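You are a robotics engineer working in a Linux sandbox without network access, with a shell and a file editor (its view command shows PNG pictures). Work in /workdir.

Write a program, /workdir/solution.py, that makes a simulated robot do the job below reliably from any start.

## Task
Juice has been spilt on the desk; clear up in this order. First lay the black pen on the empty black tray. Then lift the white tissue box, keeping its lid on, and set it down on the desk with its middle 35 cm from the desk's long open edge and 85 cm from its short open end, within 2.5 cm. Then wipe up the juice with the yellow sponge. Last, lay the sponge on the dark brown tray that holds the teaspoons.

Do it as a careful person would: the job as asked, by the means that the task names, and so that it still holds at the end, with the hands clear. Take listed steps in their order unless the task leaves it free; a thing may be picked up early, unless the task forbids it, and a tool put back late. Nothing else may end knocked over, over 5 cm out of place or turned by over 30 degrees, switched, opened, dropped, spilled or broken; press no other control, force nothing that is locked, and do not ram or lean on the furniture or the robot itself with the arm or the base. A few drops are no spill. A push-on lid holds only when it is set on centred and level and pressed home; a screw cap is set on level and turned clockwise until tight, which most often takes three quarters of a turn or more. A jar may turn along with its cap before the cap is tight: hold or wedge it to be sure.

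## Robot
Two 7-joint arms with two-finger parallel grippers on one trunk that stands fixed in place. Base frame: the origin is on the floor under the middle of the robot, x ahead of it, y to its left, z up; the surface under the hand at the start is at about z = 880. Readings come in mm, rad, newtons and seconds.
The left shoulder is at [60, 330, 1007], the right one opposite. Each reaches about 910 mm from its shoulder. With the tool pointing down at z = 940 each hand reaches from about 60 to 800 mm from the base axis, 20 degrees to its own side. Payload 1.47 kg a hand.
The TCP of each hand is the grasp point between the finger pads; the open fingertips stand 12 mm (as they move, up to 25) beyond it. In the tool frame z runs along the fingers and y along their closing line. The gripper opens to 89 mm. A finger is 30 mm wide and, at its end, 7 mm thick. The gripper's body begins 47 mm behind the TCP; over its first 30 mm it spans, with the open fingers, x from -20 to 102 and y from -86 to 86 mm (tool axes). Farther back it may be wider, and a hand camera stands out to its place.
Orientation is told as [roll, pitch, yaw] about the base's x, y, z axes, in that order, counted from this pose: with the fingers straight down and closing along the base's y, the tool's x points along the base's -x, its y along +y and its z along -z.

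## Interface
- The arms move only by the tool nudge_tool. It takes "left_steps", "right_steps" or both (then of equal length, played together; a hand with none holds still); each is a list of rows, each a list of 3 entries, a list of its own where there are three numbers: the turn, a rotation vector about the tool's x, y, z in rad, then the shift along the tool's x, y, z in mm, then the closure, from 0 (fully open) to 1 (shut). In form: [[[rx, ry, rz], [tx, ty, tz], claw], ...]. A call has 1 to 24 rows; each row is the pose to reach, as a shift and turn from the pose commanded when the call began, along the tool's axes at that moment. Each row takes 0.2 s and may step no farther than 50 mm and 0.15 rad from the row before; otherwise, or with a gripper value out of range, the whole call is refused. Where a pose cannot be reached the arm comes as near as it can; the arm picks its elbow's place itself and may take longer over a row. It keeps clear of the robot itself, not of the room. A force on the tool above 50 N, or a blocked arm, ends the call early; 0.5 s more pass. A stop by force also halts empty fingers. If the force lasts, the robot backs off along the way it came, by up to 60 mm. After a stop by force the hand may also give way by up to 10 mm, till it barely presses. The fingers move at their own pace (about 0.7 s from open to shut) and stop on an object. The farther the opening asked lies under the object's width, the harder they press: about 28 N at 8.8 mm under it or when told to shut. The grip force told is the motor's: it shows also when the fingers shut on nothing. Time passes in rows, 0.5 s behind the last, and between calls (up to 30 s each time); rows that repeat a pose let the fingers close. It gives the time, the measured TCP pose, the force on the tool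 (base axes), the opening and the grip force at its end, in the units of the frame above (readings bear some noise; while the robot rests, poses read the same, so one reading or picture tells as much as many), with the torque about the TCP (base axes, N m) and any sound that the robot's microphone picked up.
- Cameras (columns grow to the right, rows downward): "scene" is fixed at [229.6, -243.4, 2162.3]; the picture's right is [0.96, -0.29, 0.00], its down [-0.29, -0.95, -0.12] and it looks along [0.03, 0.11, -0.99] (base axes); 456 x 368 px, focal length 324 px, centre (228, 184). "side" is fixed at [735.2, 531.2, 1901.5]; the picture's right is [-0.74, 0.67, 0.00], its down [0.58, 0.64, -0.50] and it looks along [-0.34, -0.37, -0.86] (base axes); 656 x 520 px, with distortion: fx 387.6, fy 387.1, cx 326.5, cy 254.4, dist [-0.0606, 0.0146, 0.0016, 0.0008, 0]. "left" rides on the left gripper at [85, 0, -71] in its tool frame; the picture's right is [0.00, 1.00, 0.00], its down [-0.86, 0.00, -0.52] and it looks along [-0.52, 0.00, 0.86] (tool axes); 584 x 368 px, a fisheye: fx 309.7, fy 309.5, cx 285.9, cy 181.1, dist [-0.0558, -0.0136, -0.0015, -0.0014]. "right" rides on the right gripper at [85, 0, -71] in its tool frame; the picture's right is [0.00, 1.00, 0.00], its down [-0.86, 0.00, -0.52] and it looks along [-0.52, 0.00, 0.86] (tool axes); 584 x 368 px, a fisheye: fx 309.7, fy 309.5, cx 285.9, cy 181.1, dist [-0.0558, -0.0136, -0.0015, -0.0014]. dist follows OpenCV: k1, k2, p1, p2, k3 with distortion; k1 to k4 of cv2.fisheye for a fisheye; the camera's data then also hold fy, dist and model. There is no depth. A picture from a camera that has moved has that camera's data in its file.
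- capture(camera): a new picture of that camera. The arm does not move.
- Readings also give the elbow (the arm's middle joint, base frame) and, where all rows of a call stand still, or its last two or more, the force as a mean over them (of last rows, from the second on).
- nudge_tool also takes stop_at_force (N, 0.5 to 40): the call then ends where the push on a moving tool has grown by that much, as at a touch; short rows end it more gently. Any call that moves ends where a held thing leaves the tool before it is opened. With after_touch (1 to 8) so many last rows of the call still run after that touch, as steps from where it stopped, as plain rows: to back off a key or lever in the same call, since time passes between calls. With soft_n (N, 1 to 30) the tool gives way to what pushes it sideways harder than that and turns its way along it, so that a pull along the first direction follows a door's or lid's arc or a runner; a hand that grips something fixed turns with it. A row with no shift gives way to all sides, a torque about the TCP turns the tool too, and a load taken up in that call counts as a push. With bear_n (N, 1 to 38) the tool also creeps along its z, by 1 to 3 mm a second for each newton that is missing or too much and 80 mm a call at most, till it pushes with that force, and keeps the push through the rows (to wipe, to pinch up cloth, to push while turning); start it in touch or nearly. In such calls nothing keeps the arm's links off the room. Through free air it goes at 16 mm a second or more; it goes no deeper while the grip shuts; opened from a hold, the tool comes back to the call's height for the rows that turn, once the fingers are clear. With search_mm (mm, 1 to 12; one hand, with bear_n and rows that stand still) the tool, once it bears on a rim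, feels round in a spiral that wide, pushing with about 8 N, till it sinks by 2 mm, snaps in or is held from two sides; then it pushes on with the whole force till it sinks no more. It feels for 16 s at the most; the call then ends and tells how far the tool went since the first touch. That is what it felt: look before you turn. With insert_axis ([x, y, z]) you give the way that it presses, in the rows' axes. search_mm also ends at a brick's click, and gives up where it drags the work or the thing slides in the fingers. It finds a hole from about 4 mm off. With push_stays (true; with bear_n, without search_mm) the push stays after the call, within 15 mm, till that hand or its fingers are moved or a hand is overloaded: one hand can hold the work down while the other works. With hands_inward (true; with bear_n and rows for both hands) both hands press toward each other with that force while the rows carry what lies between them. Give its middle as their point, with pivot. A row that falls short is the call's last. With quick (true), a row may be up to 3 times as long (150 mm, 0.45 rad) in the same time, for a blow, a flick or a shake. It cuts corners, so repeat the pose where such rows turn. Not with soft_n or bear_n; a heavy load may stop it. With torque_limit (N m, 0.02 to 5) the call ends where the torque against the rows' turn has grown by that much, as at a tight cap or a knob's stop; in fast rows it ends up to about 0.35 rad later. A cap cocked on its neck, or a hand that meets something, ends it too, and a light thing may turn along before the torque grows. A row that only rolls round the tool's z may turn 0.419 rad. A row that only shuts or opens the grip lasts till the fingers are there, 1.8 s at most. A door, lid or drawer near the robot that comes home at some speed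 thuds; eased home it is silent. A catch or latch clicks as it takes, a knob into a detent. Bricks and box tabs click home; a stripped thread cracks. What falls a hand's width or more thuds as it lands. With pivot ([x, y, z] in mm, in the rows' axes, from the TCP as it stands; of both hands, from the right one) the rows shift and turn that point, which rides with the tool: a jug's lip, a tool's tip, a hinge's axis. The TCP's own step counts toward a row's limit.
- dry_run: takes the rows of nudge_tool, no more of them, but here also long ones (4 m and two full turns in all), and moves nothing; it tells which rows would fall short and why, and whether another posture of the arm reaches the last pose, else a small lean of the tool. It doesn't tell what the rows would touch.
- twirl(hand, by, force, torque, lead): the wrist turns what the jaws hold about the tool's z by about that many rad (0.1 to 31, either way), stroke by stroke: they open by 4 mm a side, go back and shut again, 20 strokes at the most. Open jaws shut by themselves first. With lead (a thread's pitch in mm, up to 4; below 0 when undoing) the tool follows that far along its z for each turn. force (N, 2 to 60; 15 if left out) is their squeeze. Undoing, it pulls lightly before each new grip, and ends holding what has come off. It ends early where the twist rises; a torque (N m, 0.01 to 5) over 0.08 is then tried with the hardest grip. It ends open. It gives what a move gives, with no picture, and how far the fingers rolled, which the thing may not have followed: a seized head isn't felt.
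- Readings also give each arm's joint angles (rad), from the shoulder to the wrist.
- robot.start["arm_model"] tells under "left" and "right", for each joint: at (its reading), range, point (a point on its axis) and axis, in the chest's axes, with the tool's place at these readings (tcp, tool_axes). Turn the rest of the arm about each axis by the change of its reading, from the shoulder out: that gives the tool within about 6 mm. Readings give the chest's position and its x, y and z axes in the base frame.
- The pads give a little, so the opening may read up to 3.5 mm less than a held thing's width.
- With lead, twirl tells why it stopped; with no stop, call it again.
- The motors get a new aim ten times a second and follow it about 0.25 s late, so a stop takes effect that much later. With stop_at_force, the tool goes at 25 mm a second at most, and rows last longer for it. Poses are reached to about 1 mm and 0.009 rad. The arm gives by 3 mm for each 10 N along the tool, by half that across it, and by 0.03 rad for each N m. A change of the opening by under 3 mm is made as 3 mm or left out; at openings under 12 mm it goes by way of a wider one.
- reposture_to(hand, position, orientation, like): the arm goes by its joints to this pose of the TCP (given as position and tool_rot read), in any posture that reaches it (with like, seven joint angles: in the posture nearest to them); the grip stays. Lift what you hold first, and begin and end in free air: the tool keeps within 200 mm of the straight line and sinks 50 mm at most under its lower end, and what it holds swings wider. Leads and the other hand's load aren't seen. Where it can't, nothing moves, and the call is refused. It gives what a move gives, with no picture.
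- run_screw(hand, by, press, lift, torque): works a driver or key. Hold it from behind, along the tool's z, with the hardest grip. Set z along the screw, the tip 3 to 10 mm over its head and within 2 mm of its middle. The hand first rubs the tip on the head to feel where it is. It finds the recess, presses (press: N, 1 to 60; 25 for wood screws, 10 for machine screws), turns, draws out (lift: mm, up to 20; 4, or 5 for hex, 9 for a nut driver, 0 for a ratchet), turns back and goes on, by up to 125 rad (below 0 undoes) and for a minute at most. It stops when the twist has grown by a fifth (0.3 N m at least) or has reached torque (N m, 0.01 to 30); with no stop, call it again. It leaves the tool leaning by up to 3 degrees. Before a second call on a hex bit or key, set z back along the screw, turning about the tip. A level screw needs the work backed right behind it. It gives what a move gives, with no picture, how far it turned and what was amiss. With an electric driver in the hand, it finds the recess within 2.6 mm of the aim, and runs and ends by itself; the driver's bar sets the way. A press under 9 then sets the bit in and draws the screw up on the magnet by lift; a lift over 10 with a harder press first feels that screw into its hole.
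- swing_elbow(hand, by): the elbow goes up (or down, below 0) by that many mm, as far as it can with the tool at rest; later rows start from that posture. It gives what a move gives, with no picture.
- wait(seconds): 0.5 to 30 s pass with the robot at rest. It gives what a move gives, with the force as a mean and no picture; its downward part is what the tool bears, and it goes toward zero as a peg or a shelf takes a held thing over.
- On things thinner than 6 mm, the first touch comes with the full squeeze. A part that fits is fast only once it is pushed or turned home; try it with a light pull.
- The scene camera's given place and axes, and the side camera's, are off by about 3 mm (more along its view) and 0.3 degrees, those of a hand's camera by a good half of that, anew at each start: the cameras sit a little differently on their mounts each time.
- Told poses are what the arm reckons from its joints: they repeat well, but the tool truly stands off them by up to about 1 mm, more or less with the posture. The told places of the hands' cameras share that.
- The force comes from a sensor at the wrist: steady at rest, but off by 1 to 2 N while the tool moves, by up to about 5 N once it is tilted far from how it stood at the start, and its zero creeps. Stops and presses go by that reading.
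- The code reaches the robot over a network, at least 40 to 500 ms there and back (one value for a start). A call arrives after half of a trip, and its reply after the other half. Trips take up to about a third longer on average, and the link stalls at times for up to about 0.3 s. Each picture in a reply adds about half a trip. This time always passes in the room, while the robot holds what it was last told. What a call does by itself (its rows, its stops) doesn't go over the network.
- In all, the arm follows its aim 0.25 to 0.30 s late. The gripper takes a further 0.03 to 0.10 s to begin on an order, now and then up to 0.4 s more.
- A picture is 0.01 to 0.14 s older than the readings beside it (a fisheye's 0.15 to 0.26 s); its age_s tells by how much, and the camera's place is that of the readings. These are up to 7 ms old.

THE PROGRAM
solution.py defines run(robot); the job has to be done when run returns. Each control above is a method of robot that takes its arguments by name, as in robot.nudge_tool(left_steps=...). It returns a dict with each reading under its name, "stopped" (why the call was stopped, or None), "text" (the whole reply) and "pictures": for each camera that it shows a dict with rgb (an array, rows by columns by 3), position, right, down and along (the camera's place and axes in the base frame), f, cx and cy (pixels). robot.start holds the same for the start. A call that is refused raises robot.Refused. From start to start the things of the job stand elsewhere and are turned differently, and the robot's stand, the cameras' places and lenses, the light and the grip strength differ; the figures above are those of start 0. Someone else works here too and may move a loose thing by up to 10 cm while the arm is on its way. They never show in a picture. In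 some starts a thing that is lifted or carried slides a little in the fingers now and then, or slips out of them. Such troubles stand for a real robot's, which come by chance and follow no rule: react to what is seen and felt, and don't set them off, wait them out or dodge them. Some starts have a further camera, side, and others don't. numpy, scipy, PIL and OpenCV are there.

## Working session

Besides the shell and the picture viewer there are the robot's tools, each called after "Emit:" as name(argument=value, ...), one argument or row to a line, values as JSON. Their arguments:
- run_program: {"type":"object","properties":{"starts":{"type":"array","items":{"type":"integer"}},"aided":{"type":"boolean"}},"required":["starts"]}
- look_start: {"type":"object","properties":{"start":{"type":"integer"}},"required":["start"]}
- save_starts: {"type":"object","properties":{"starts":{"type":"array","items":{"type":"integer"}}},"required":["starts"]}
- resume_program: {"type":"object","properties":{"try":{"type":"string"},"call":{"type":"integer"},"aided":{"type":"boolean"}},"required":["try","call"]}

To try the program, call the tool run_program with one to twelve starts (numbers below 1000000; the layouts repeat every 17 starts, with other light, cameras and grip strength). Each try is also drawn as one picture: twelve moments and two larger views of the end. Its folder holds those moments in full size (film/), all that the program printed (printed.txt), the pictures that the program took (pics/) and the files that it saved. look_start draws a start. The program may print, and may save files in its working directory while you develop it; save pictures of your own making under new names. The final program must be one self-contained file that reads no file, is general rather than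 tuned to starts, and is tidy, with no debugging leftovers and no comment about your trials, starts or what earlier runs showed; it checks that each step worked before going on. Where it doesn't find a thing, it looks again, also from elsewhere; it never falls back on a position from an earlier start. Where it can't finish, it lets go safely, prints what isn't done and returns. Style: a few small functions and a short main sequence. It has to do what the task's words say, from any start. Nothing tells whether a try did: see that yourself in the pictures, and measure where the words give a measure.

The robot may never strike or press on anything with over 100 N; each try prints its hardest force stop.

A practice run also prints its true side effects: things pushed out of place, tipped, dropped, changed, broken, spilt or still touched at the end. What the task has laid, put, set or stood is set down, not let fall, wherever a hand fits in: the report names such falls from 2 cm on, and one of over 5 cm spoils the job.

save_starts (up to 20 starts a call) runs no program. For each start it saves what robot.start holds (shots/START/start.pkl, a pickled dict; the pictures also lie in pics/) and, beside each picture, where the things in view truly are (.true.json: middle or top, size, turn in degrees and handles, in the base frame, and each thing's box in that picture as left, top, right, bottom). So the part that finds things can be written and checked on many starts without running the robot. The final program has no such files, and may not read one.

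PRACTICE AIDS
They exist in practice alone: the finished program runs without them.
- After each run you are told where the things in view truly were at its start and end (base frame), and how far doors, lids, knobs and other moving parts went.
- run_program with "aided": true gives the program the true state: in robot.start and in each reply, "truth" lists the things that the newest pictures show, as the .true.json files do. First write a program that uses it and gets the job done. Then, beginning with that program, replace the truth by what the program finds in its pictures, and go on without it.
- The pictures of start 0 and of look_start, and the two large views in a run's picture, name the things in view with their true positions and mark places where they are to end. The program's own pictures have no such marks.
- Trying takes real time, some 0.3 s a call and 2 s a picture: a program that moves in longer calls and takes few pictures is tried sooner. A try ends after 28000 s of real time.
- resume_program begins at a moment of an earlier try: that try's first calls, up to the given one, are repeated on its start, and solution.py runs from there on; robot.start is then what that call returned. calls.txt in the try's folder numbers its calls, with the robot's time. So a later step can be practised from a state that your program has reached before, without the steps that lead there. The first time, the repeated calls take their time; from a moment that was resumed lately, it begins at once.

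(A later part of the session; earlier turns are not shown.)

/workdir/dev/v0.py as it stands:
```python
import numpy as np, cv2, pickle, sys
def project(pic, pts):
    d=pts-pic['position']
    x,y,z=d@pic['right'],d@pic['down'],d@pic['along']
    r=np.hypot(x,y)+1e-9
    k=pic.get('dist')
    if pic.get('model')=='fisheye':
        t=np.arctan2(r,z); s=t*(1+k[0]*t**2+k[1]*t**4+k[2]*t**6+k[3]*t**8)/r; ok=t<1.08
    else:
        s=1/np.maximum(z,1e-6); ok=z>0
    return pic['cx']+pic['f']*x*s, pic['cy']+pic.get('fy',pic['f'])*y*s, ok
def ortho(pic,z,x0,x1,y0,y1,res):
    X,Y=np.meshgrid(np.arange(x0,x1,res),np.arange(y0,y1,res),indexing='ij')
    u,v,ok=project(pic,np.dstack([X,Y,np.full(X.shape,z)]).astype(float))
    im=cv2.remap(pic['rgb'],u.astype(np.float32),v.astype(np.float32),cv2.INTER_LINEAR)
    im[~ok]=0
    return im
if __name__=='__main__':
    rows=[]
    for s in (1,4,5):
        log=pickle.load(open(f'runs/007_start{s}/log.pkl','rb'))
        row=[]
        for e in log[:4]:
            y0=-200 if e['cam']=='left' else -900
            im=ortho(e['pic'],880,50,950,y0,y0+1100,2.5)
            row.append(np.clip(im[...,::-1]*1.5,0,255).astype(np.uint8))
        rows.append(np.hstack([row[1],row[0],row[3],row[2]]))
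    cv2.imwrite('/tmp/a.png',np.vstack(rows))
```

View /tmp/a.png

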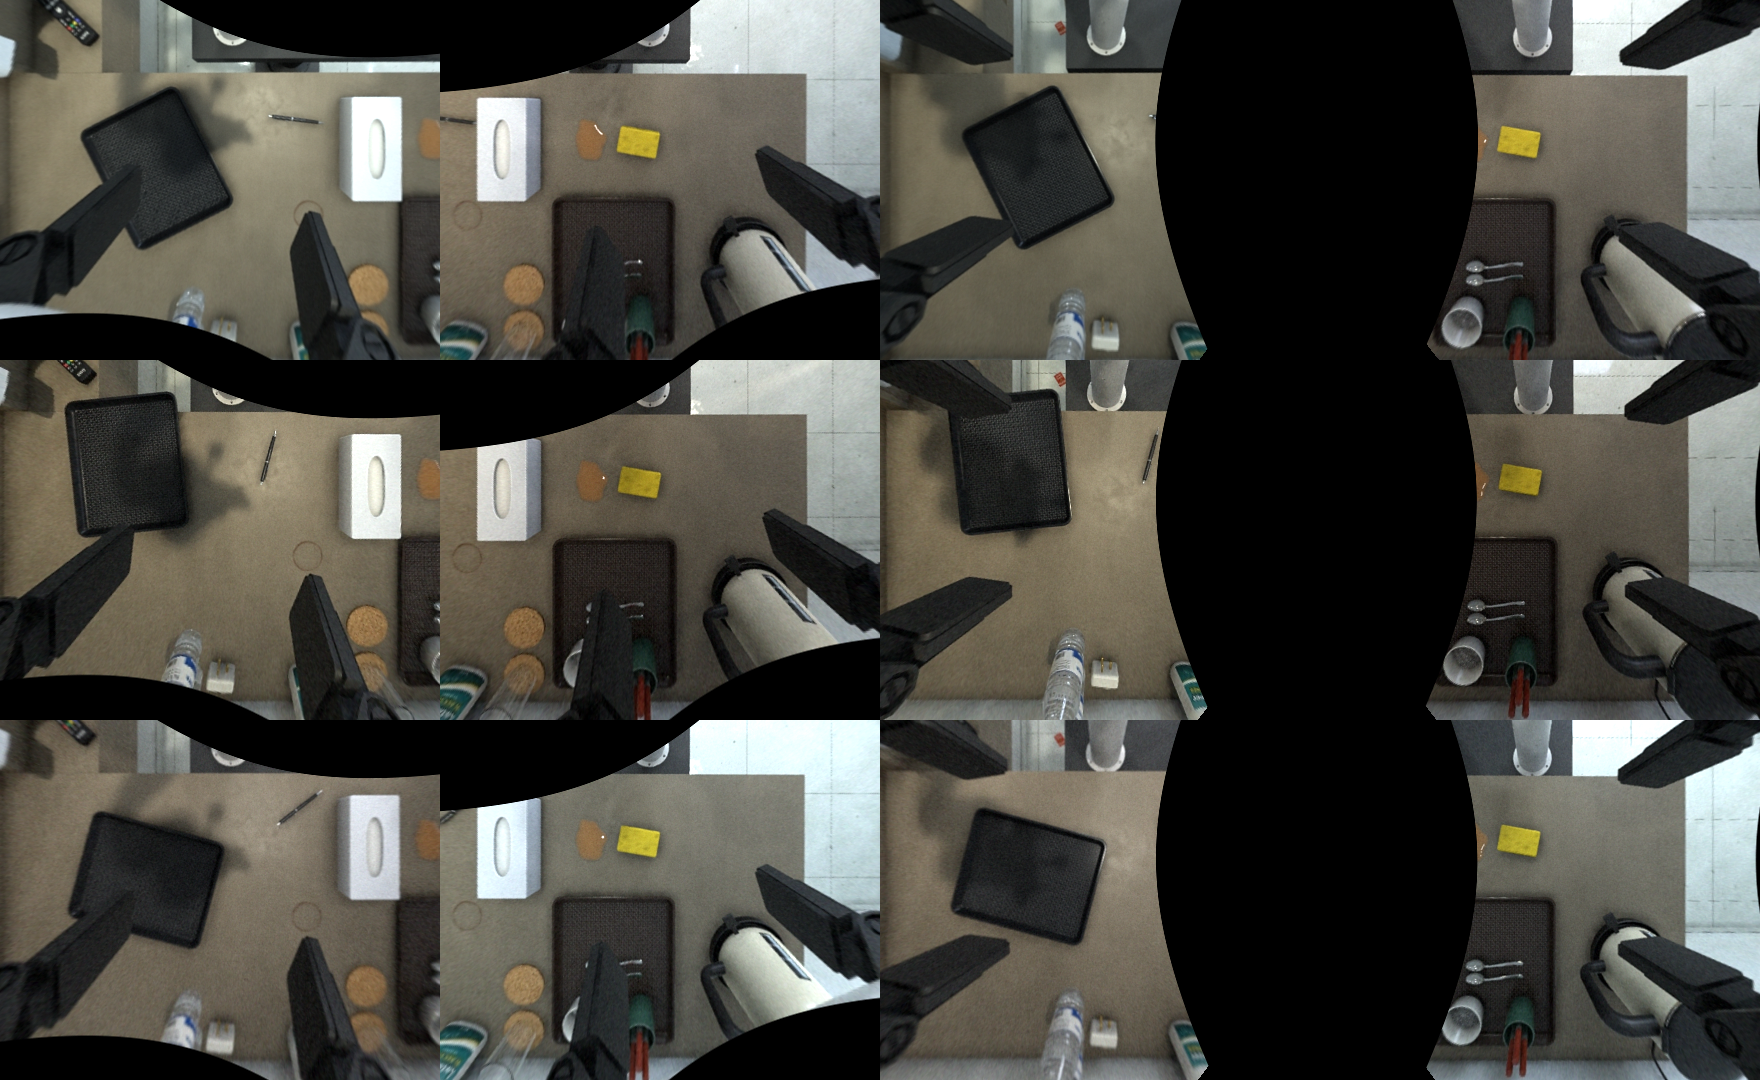

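```bash
cd /workdir; python3 dev/v1.py
```

```text
   desk mid          desk corner       floor front       floor end         plate             juice             coaster           sponge            browntray
0  4.27  0.07  0.16|  4.33  0.03  0.11|  5.01 -0.06  0.01|  4.93 -0.08  0.01|  4.30 -0.01  0.03|  4.28  0.29  0.46|  4.39  0.23  0.41|  4.40  0.10  1.25|  3.51  0.10  0.11|
1  4.28  0.07  0.15|  4.30  0.04  0.10|  5.02 -0.05  0.00|  4.93 -0.06 -0.01|  4.43 -0.01 -0.02|  4.27  0.32  0.43|  4.35  0.24  0.37|  4.42  0.12  1.23|  3.55  0.14  0.06|
2  4.30  0.08  0.17|  4.33  0.04  0.11|  5.02 -0.05  0.01|  4.89 -0.08  0.01|  4.35 -0.01  0.00|  4.24  0.31  0.43|  4.32  0.25  0.41|  4.38  0.11  1.23|  3.51  0.11  0.06|
3  4.27  0.12  0.13|  4.36  0.08  0.11|  5.05 -0.01  0.00|  4.96 -0.03  0.01|  4.33  0.03  0.00|  4.27  0.34  0.45|  4.36  0.28  0.42|  4.39  0.15  1.22|  3.53  0.17  0.06|
4  4.13  0.11  0.15|  4.22  0.06  0.14|  4.92 -0.03  0.02|  4.83 -0.05  0.02|  4.16  0.00  0.00|  4.11  0.33  0.47|  4.23  0.25  0.44|  4.19  0.13  1.28|  3.29  0.14  0.16|
5  4.33  0.00  0.11|  4.48  0.01  0.08|  5.17 -0.09 -0.02|  5.09 -0.11 -0.02|  4.38 -0.06 -0.02|  4.33  0.26  0.38|  4.46  0.19  0.35|  4.49  0.07  1.17|  3.64  0.03  0.03|
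6  4.38  0.07  0.18|  4.40  0.05  0.14|  5.10 -0.05  0.05|  5.00 -0.06  0.07|  4.45 -0.02  0.04|  4.37  0.31  0.50|  4.42  0.24  0.47|  4.43  0.11  1.29|  3.62  0.10  0.14|
7  4.31  0.06  0.15|  4.26  0.04  0.10|  4.90 -0.05  0.01|  4.82 -0.07  0.00|  4.23 -0.01  0.03|  4.18  0.28  0.43|  4.25  0.24  0.39|  4.27  0.11  1.24|  3.42  0.13  0.07|
8  4.48  0.09  0.14|  4.58  0.07  0.10|  5.26 -0.04  0.01|  5.18 -0.05  0.01|  4.52  0.00 -0.02|  4.46  0.32  0.44|  4.50  0.26  0.41|  4.56  0.12  1.21|  3.72  0.09  0.08|
```

View /tmp/a.png

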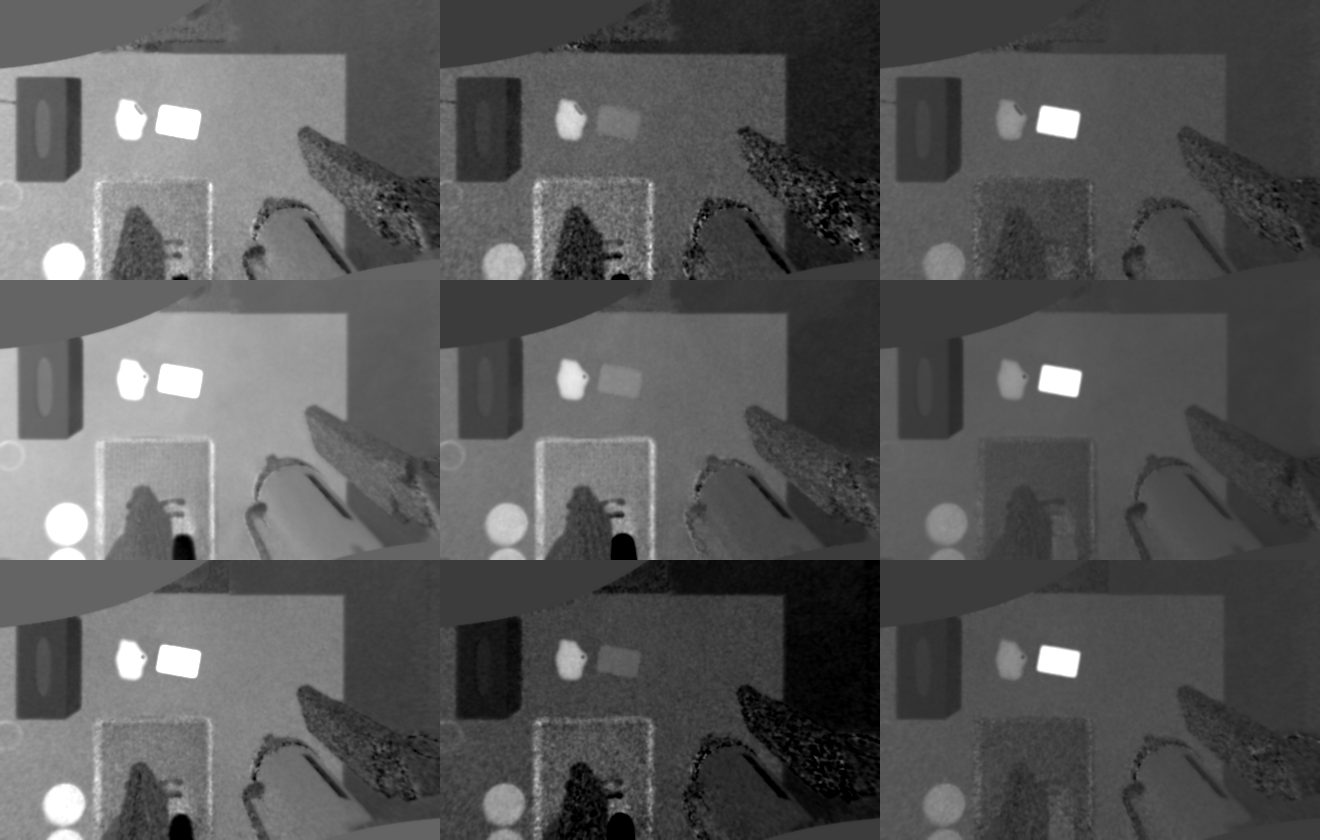

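```bash
cd /workdir; cat > dev/p1_head.py <<'E'
"""Clears up spilt juice: pen onto the black tray, tissue box to its place, juice wiped up,
sponge onto the brown tray. Lengths are in mm and angles in degrees, in the base frame.

A thing's place is (x, y, direction of its long side). A hand's pose is (x, y, z, yaw, pitch);
a positive pitch swings the fingertips toward the side on which the hand's camera sits.
"""
from collections import namedtuple

import cv2
import numpy as np
from scipy.spatial.transform import Rotation

DESK = 880.0
FROM_LONG_EDGE, FROM_SHORT_END = 350.0, 850.0

# Weights on the logarithms of red, green and blue. Differences of such a mix between
# neighbouring spots depend little on exposure and colour cast.
DARK, WHITE = (-0.5, -0.33, -0.17), (-0.6, 0.3, 1.3)
WARM, RED, YELLOW = (1, 0, -1), (1, -1, 0), (-0.5, 1.5, -1)

# size: outline seen from above; levels: heights over the desk between which it has that outline;
# contrast: how far it stands out from the desk in its colour.
Thing = namedtuple("Thing", "name size levels colour contrast")
PEN = Thing("pen", (122, 11), (5,), DARK, 0.35)
BLACK_TRAY = Thing("black tray", (328, 267), (16,), DARK, 0.4)
BROWN_TRAY = Thing("brown tray", (360, 300), (16,), DARK, 0.4)
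BOX = Thing("tissue box", (228, 108), (0, 58), WHITE, 0.6)
SPONGE = Thing("sponge", (92, 60), (2, 28), YELLOW, 0.6)


class Failed(Exception):
    """A step of the job can't be finished."""


def unit(angle):
    return np.array([np.cos(np.radians(angle)), np.sin(np.radians(angle))])


def axes(angle):
    """Rows: the direction of that angle and the one to its left."""
    return np.array([unit(angle), unit(angle + 90)])


def nearest_turn(angle, wanted, period=180):
    """The angle that equals the given one modulo the period and lies nearest to the wanted one."""
    return wanted + (angle - wanted + period / 2) % period - period / 2


def margin(points, place, size):
    """How far the points lie inside a rectangle (below 0: outside)."""
    local = (np.asarray(points)[..., :2] - place[:2]) @ axes(place[2]).T
    return (np.array(size) / 2 - np.abs(local)).min(axis=-1)


E
cat > dev/p2_see.py <<'E'
# ---------------------------------------------------------------- seeing

def project(picture, points):
    """Pixel columns and rows of points in a hand's fisheye picture; -1 outside its image circle."""
    rays = points - picture["position"]
    x, y, z = (rays @ picture[axis] for axis in ("right", "down", "along"))
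    off_axis = np.hypot(x, y) + 1e-9
    angle = np.arctan2(off_axis, z)
    scale = angle * np.polyval([*picture["dist"][::-1], 1], angle ** 2) / off_axis
    pixels = np.stack([picture["cx"] + picture["f"] * scale * x,
                       picture["cy"] + picture["fy"] * scale * y], axis=-1)
    return pixels.astype(np.float32), angle < 1.0


def grid(centre, reach, cell):
    steps = np.arange(-(reach // cell), reach // cell + 1) * cell
    return np.dstack(np.meshgrid(steps, steps, indexing="ij")) + np.asarray(centre[:2], float)


class View:
    """A hand camera's picture, in which the gripper and what it holds are blanked out."""

    def __init__(self, picture, blocks):
        self.picture = picture
        self.logs = np.log(cv2.GaussianBlur(picture["rgb"].astype(np.float32), (0, 0), 0.8) + 5)
        hidden = np.zeros(self.logs.shape[:2], np.uint8)
        for corners in blocks:
            cv2.fillConvexPoly(hidden, cv2.convexHull(project(picture, corners)[0]).astype(np.int32), 1)
        self.logs[cv2.dilate(hidden, np.ones((7, 7))) > 0] = np.nan
        ahead = picture["along"][:2] * (picture["position"][2] - DESK) * 0.5
        self.centre = picture["position"][:2] + ahead

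    def flat(self, colour, points, levels=(0,)):
        """The colour mix over a grid of points, NaN where unseen. With two levels the lesser value
        counts, which leaves the footprint of an upright thing that stands out in this colour."""
        mix = self.logs @ np.float32(colour)
        maps = []
        for level in levels:
            pixels, inside = project(self.picture, np.dstack([points, np.full(points.shape[:2], DESK + level)]))
            maps.append(np.where(inside, cv2.remap(mix, pixels, None, cv2.INTER_LINEAR, borderValue=np.nan), np.nan))
        return np.min(maps, axis=0)


def shifted(values, by, axis):
    """The map's values from so many cells further along the axis."""
    move = np.float32([[1, 0, -by * axis], [0, 1, -by * (1 - axis)]])
    return cv2.warpAffine(values, move, values.shape[::-1], borderValue=np.nan)


def turned(values, angle):
    """The square map with its first axis laid along that direction."""
    middle = (len(values) - 1) / 2
    return cv2.warpAffine(values, cv2.getRotationMatrix2D((middle, middle), -angle, 1), values.shape,
                          borderValue=np.nan)


def mean_along(values, cells, axis, least=0.3):
    """Running mean along an axis over the seen cells; NaN where too few are seen."""
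    window = (1, int(cells) | 1) if axis == 0 else (int(cells) | 1, 1)
    seen = cv2.blur(np.isfinite(values).astype(np.float32), window, borderType=cv2.BORDER_CONSTANT)
    total = cv2.blur(np.nan_to_num(values), window, borderType=cv2.BORDER_CONSTANT)
    return np.where(seen > least, total / np.maximum(seen, least), np.nan)


def fit_outline(view, thing, centre, reach, cell, angles):
    """The place at which all four sides of the thing's outline stand out best, and that score (0 to 1)."""
    points = grid(centre, reach, cell)
    values = view.flat(thing.colour, points, thing.levels)
    best = (-1.0, None)
    for angle in angles:
        aligned, sides = turned(values, angle), []
        for axis in (0, 1):
            half = thing.size[axis] / 2 / cell
            band = min(8, 0.4 * thing.size[axis], 4 * cell) / cell
            rise = np.tanh((shifted(aligned, band, axis) - shifted(aligned, -band, axis)) / thing.contrast)
            rise = mean_along(rise, 0.85 * thing.size[1 - axis] / cell, 1 - axis)
            sides += [shifted(rise, -half, axis), -shifted(rise, half, axis)]
        sides = np.nan_to_num(sides, nan=0.0)
        score = 0.7 * sides.mean(axis=0) + 0.3 * sides.min(axis=0)
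        index = np.unravel_index(score.argmax(), score.shape)
        if score[index] > best[0]:
            best = (score[index], np.append(centre[:2] + (points[index] - centre[:2]) @ axes(angle), angle))
    return best


def find(view, thing, near=None):
    """The thing's place, or None if this view doesn't show it."""
    centre, reach = (view.centre, 600) if near is None else (near[:2], 130 + thing.size[0] * 0.6)
    _, rough = fit_outline(view, thing, centre, reach, 3 if thing is PEN else 4, np.arange(0, 180, 4))
    score, place = fit_outline(view, thing, rough, 30 + thing.size[0] * 0.6, 1.5, rough[2] + np.arange(-4, 4.1, 1))
    view.score = score
    return place if score > 0.55 else None


E
cat > dev/ev.py <<'E'
import pickle,glob,sys,time,numpy as np
exec(open('dev/p1_head.py').read()); exec(open('dev/p2_see.py').read())
DOWN=np.diag([-1.,1,-1])
def block(xs,ys,zs): return np.array(np.meshgrid(xs,ys,zs)).reshape(3,-1).T
def blocks(now,h):
    p=np.array(now[h+'_position']); R=Rotation.from_euler('xyz',now[h+'_tool_rot']).as_matrix()@DOWN
    w=now[h+'_grip_width']/2; tip=np.interp(2*w,[20,40,62,89],[25.3,24.3,20.7,12.5])
    out=[]
    for s in (-1,1):
        out.append(np.vstack([block([-16,16],[s*w,s*(w+8)],[tip]),block([-16,16],[s*w,s*(w+18)],[tip-58])]))
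        out.append(block([-18,18],[s*(w+4),s*(w+32)],[tip-38,-60]))
        out.append(block([-18,18],[s*(w+20),s*(w+55)],[tip-58,-70]))
    out.append(block([-20,30],[-80,0,80],[-52,-75]))
    return [p+b@R.T for b in out]
NAMES={'pen':PEN,'black tray':BLACK_TRAY,'brown tray':BROWN_TRAY,'tissue box':BOX,'sponge':SPONGE}
def true_place(t):
    c=t.get('centre',t.get('top'))
    if 'yaw' in t: return np.array([c[0],c[1],t['yaw']])
    k=np.array(t['corners'])[:,:2]; e=[k[1]-k[0],k[2]-k[1]]; e=max(e,key=np.linalg.norm)
    return np.array([c[0],c[1],np.degrees(np.arctan2(e[1],e[0]))])
if __name__=='__main__':
  for f in sorted(glob.glob('runs/007_start*/log.pkl')):
    log=pickle.load(open(f,'rb')); T={t['name']:t for e in log for t in e['truth']}
    line=f.split('/')[1][9:]
    for e in log[:4]:
        v=View(e['pic'],blocks(e['now'],e['cam']))
        if f.endswith('1/log.pkl') and e is log[0]:
            im=e['pic']['rgb'][...,::-1].copy()*1.0; im[np.isnan(v.logs[...,0])]+=(0,0,60); cv2.imwrite('/tmp/a.png',np.clip(im*1.5,0,255).astype(np.uint8))
        names={('A','left'):['tissue box','sponge'],('A','right'):['pen','black tray','tissue box'],('B','left'):['brown tray','pen'],('B','right'):['black tray']}[e['tag'],e['cam']]
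        for n in names:
            t0=time.time(); p=find(v,NAMES[n]); tp=true_place(T[n])
            line+=f" |{n.split()[-1][:4]} {v.score:.2f} "+('None' if p is None else '%d,%d,%d'%(round(p[0]-tp[0]),round(p[1]-tp[1]),round(nearest_turn(p[2]-tp[2],0))))
    print(line,'%.1fs'%(time.time()-t0))
E
python3 dev/ev.py
```

```text
0 |box 0.45 None |spon 0.93 -1,-2,0 |pen 0.77 3,-341,-16 |tray 1.00 -2,-2,0 |box 0.72 -2,8,0 |tray 0.42 None |pen 0.77 529,679,-73 |tray 0.99 0,3,0 0.2s
1 |box 0.89 -3,-4,0 |spon 0.92 0,-4,0 |pen 0.83 -3,-3,0 |tray 0.98 0,-1,-1 |box 0.74 -3,3,0 |tray 0.43 None |pen 0.70 494,537,-88 |tray 0.99 0,1,-1 0.2s
2 |box 0.48 None |spon 0.93 -1,-3,0 |pen 0.80 -2,6,0 |tray 0.98 -4,-3,0 |box 0.75 -3,3,0 |tray 0.62 12,2,2 |pen 0.88 295,687,26 |tray 0.98 -2,3,1 0.2s
3 |box 0.49 None |spon 0.93 -1,0,0 |pen 0.77 21,-431,16 |tray 0.98 -3,-2,-1 |box 0.74 -2,3,0 |tray 0.41 None |pen 0.79 470,651,-53 |tray 0.99 0,3,-1 0.3s
4 |box 0.47 None |spon 0.94 3,-2,0 |pen 0.90 0,-5,0 |tray 0.98 -3,-7,0 |box 0.76 -3,2,0 |tray 0.43 None |pen 0.80 578,507,18 |tray 0.99 -6,-2,1 0.3s
5 |box 0.47 None |spon 0.93 1,-4,0 |pen 0.88 2,-8,0 |tray 0.99 4,-8,1 |box 0.75 0,-1,0 |tray 0.42 None |pen 0.76 464,625,77 |tray 0.98 -4,-3,1 0.3s
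6 |box 0.89 -3,0,0 |spon 0.93 -3,0,0 |pen 0.87 -5,-5,1 |tray 0.92 -6,3,1 |box 0.75 -6,-1,0 |tray 0.42 None |pen 0.73 508,635,-36 |tray 0.45 None 0.2s
7 |box 0.81 4,-3,0 |spon 0.93 -1,-2,0 |pen 0.85 -12,-298,-78 |tray 0.99 -2,-3,0 |box 0.70 -4,-2,0 |tray 0.68 7,-2,0 |pen 0.84 267,707,-57 |tray 0.98 -2,1,0 0.2s
8 |box 0.47 None |spon 0.93 -1,0,0 |pen 0.89 0,-6,0 |tray 0.98 -4,-4,0 |box 0.75 -1,1,0 |tray 0.42 None |pen 0.77 471,612,61 |tray 0.76 -7,-4,3 0.3s
```

View /tmp/a.png

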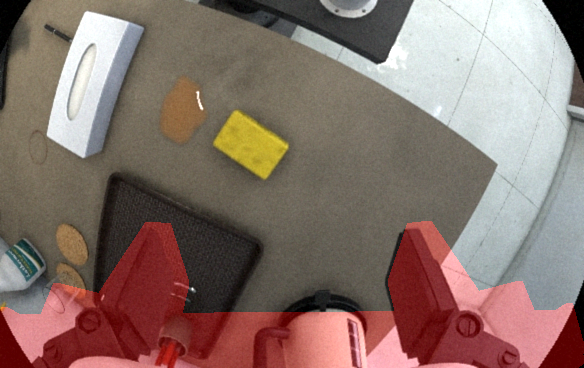

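```bash
cd /workdir; python3 - <<'E'
s=open('dev/p2_see.py').read()
s=s.replace('''def project(picture, points):
    """Pixel columns and rows of points in a hand's fisheye picture; -1 outside its image circle."""''','''def project(picture, points):
    """Pixels of points in a hand's fisheye picture, and whether they lie within its image circle."""''')
i=s.index('def fit_outline')
s=s[:i]+'''def fit_outline(values, points, thing, angles):
    """The place at which all four sides of the thing's outline stand out best, and that score (0 to 1)."""
    centre, cell = points.mean(axis=(0, 1)), points[1, 0, 0] - points[0, 0, 0]
    best = (-1.0, None)
    for angle in angles:
        aligned, sides = turned(values, angle), []
        for axis in (0, 1):
            half = thing.size[axis] / 2 / cell
            band = min(8, 0.4 * thing.size[axis]) / cell
            rise = np.tanh((shifted(aligned, band, axis) - shifted(aligned, -band, axis)) / thing.contrast)
            rise = mean_along(rise, 0.85 * thing.size[1 - axis] / cell, 1 - axis)
            sides += [shifted(rise, -half, axis), -shifted(rise, half, axis)]
        sides = np.nan_to_num(sides)
        score = 0.7 * sides.mean(axis=0) + 0.3 * sides.min(axis=0)
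        index = np.unravel_index(score.argmax(), score.shape)
        if score[index] > best[0]:
            best = (score[index], np.append(centre + (points[index] - centre) @ axes(angle), angle))
    return best


def find(view, thing, near=None, skip=()):
    """The thing's place, or None if the view doesn't show it. Rectangles in skip are left out."""
    centre, reach = (view.centre, 600) if near is None else (near, 150 + thing.size[0] / 2)
    angles = np.arange(0, 180, 3)
    for cell in (3 if thing is PEN else 4, 1.5):
        points = grid(centre, reach, cell)
        values = view.flat(thing.colour, points, thing.levels)
        for place, size in skip:
            values[margin(points, place, size) > 0] = np.nan
        score, centre = fit_outline(values, points, thing, angles)
        reach, angles = 30 + 0.6 * thing.size[0], centre[2] + np.arange(-3, 4)
    view.score = score
    return centre if score > 0.55 else None


def find_corner(view):
    """Where the desk's long edge meets its open end, with the direction that leads from the long
    edge into the desk. The desk is warmer in colour than the floor and the robot's stand."""
    cell, best = 2, (0, None, None)
    points = grid(view.centre, 650, cell)
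    warm = view.flat(WARM, points)
    for angle in np.arange(-20, 20.1, 0.5):
        aligned = turned(warm, angle)
        rise = np.tanh((shifted(aligned, 3, 0) - shifted(aligned, -3, 0)) / 0.2)
        lengths = np.nansum(rise, axis=1) * cell
        if lengths.max() > best[0]:
            best = (lengths.max(), angle, lengths.argmax())
    length, angle, row = best
    if length < 200:
        return None
    strip = turned(warm, angle)[row + 5:row + 100]
    drop = np.tanh((shifted(strip, -3, 1) - shifted(strip, 3, 1)) / 0.2)
    beyond = np.mean([np.nan_to_num(np.tanh((shifted(strip, -3, 1) - shifted(strip, far, 1)) / 0.2))
                      for far in (20, 40)], axis=0)
    ends = np.minimum(np.nan_to_num(drop), 2 * beyond)[:20].mean(axis=0) + np.nan_to_num(drop).mean(axis=0)
    column = ends.argmax()
    view.score = (length, ends[column])
    if ends[column] < 0.7:
        return None
    return np.append(view.centre + (points[row, column] - view.centre) @ axes(angle), angle)


def orange_patches(view, centre, reach, least):
    """The patches that are redder than the desk by that much: (points, redness, cut off by the view's border)."""
    points = grid(centre, reach, 2)
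    red, yellow, dark = (cv2.GaussianBlur(view.flat(colour, points), (0, 0), 1) for colour in (RED, YELLOW, DARK))
    red, yellow, dark = (values - np.nanmedian(values) for values in (red, yellow, dark))
    count, labels = cv2.connectedComponents(np.uint8((red > least) & (yellow > -0.05) & (yellow < 0.6) & (dark < 0.6)))
    border = cv2.dilate(np.uint8(np.isnan(red)), np.ones((5, 5))) > 0
    patches = [labels == label for label in np.flatnonzero(np.bincount(labels.ravel()) > 10) if label]
    return [(points[patch], np.median(red[patch]), border[patch].any()) for patch in patches]


def find_juice(view):
    """Points that cover the puddle, or None. Cork coasters are paler than juice, and round."""
    best = (0.17, None)
    for points, redness, cut in orange_patches(view, view.centre, 450, 0.11):
        area, radius = 4 * len(points), cv2.minEnclosingCircle(np.float32(points))[1]
        rank = redness - 0.06 * (area > 0.82 * np.pi * radius ** 2)
        if area > 1000 and not cut and rank > best[0]:
            best = (rank, points)
    view.score = best[0]
    return best[1]


def free_spot(view, tray):
    """The place for the sponge on the brown tray where least lies under it and the fingers."""
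    points = grid(tray, 240, 2)
    dark = view.flat(DARK, points, (8,))
    detail = np.abs(cv2.GaussianBlur(dark, (0, 0), 1.5) - cv2.GaussianBlur(dark, (0, 0), 5))
    clutter = cv2.blur(turned(np.nan_to_num(detail, nan=0.3), tray[2]), (55, 55))
    spots = tray[:2] + (points - tray[:2]) @ axes(tray[2])
    cost = clutter + 1e-4 * np.linalg.norm(spots, axis=2)
    cost[margin(spots, tray, BROWN_TRAY.size) < 80] = np.inf
    return np.append(spots[np.unravel_index(np.nanargmin(cost), cost.shape)], tray[2] + 90)


'''
open('dev/p2_see.py','w').write(s)
s=open('dev/p1_head.py').read()
s=s.replace('PEN = Thing("pen", (122, 11), (5,), DARK, 0.35)','PEN = Thing("pen", (122, 11), (5,), DARK, 0.6)')
open('dev/p1_head.py','w').write(s)
s=open('dev/ev.py').read()
a=s.index('    for s in (-1,1):'); b=s.index('    return [p+b@R.T')
s=s[:a]+'''    for s in (-1,1):
        out.append(np.vstack([block([-15,15],[s*(w-3),s*(w+9)],[tip]),block([-15,15],[s*(w-3),s*(w+19)],[tip-58])]))
        out.append(np.vstack([block([-15,15],[s*(w+4),s*(w+28)],[tip-40]),block([-15,15],[s*(w+4),s*(w+48)],[tip-62,-70])]))
    out.append(block([-20,18],[-80,0,80],[-56,-75]))
'''+s[b:]
s=s.replace("        for n in names:\n","""        if e['cam']=='left':
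            c=find_corner(v); d=np.array(T['desk top']['top'][:2])+(-354,792.5)
            line+=' |corner %d %.2f '%v.score+('None' if c is None else '%d,%d,%.1f'%(*(c[:2]-d).round(),c[2]))
            j=find_juice(v); line+=' |juice %.2f '%v.score+('None' if j is None else '%d,%d'%tuple((j.mean(0)-T['sponge']['centre'][:2]).round()))
        skip=[(true_place(T['black tray']),(338,277)),(np.array([T['desk top']['top'][0]-354-510,0,0]),(1000,3000))]
        for n in names:
""").replace("find(v,NAMES[n]);","find(v,NAMES[n],skip=skip if n=='pen' else ());").replace("['brown tray','pen']","['brown tray']").replace("['tissue box','sponge']","[]").replace("('B','right'):['black tray']","('B','right'):['black tray','pen']")
open('dev/ev.py','w').write(s)
E
python3 dev/ev.py
```

```text
0 |corner 323 1.30 -5,2,0.0 |juice 0.23 -1,-124 |pen 0.68 -2,-2,2 |tray 1.00 -2,0,0 |box 0.76 -3,9,0 |corner 253 1.08 5,4,-1.0 |juice 0.17 None |tray 0.43 None |tray 1.00 0,4,0 |pen 0.35 None 0.4s
1 |corner 445 1.29 -2,0,-0.5 |juice 0.23 1,-127 |pen 0.68 -3,-5,0 |tray 0.99 -1,0,0 |box 0.78 -1,6,0 |corner 406 1.40 3,2,-0.5 |juice 0.17 None |tray 0.45 None |tray 1.00 0,2,-1 |pen 0.37 None 0.4s
2 |corner 358 1.26 -4,-1,0.0 |juice 0.22 1,-124 |pen 0.68 -2,5,0 |tray 0.98 -2,-4,0 |box 0.78 -3,5,0 |corner 260 1.26 2,-1,0.0 |juice 0.17 None |tray 0.63 12,2,3 |tray 0.98 0,2,1 |pen 0.44 None 0.4s
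3 |corner 328 1.35 -5,2,0.0 |juice 0.23 -1,-122 |pen 0.62 -5,-5,-1 |tray 0.99 -3,1,0 |box 0.78 -5,4,0 |corner 262 0.98 -3,0,0.0 |juice 0.17 None |tray 0.42 None |tray 0.99 -1,4,-1 |pen 0.34 None 0.4s
4 |corner 348 1.37 -2,0,0.0 |juice 0.23 3,-124 |pen 0.75 0,-5,0 |tray 0.98 -5,-6,1 |box 0.80 0,4,0 |corner 269 0.84 -4,4,0.0 |juice 0.17 None |tray 0.43 None |tray 0.99 -4,-2,1 |pen 0.78 -4,0,0 0.4s
5 |corner 341 1.35 -3,-7,0.0 |juice 0.22 0,-126 |pen 0.72 2,-8,0 |tray 0.99 3,-7,1 |box 0.78 0,2,0 |corner 270 0.96 4,-1,-0.5 |juice 0.17 None |tray 0.42 None |tray 0.99 -4,-3,0 |pen 0.34 None 0.4s
6 |corner 407 1.30 -4,4,0.0 |juice 0.23 -1,-122 |pen 0.72 -5,-5,1 |tray 0.95 0,5,0 |box 0.79 -1,2,0 |corner 311 1.45 5,7,-1.5 |juice 0.17 None |tray 0.44 None |tray 0.86 0,9,4 |pen 0.38 None 0.4s
7 |corner 413 1.25 -6,2,0.0 |juice 0.21 0,-123 |pen 0.70 -6,-2,-1 |tray 1.00 -3,-3,0 |box 0.74 -2,0,0 |corner 279 0.45 None |juice 0.22 0,-124 |tray 0.68 8,-2,0 |tray 0.99 -3,3,0 |pen 0.38 None 0.4s
8 |corner 335 1.32 -3,-1,0.0 |juice 0.23 -1,-121 |pen 0.75 -2,-5,1 |tray 0.99 -3,-2,0 |box 0.79 -3,4,0 |corner 256 1.05 -1,-1,0.0 |juice 0.17 None |tray 0.43 None |tray 0.61 -5,-5,3 |pen 0.37 None 0.4s
```

View /tmp/a.png

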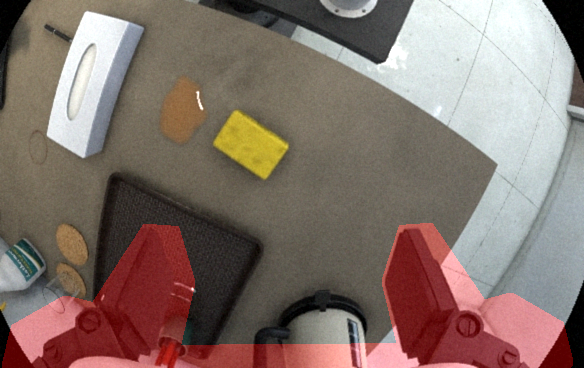

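```bash
cd /workdir; cat > dev/v2.py <<'E'
from v0 import *
import glob
for f in sorted(glob.glob('runs/007_start*/log.pkl')):
    log=pickle.load(open(f,'rb')); T={t['name']:t for e in log for t in e['truth']}
    o=np.array(T['tissue box']['centre'])-(360,0,907); out=[]
    for e in (log[0],log[2]):
        a=ortho(e['pic'],880,o[0]+210,o[0]+330,o[1]+690,o[1]+745,0.5).astype(float).mean((0,2))
        b=ortho(e['pic'],880,o[0]+160,o[0]+210,o[1]+560,o[1]+680,0.5).astype(float).mean((1,2))
        mid=lambda p:np.argmin(abs(p-(p[:20].mean()+p[-20:].mean())/2))*0.5
        out+=[160+mid(b),690+mid(a)]
    print(out)
E
python3 dev/v2.py
```

```text
[np.float64(181.5), np.float64(719.5), np.float64(200.0), np.float64(718.5)]
[np.float64(183.0), np.float64(715.0), np.float64(166.5), np.float64(717.0)]
[np.float64(182.5), np.float64(715.5), np.float64(195.0), np.float64(713.5)]
[np.float64(181.0), np.float64(718.5), np.float64(203.0), np.float64(716.0)]
[np.float64(185.0), np.float64(716.0), np.float64(201.0), np.float64(719.5)]
[np.float64(185.0), np.float64(710.5), np.float64(189.0), np.float64(712.5)]
[np.float64(181.0), np.float64(718.5), np.float64(185.0), np.float64(722.0)]
[np.float64(181.0), np.float64(719.0), np.float64(192.5), np.float64(719.0)]
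[np.float64(184.0), np.float64(715.5), np.float64(201.5), np.float64(716.5)]
```

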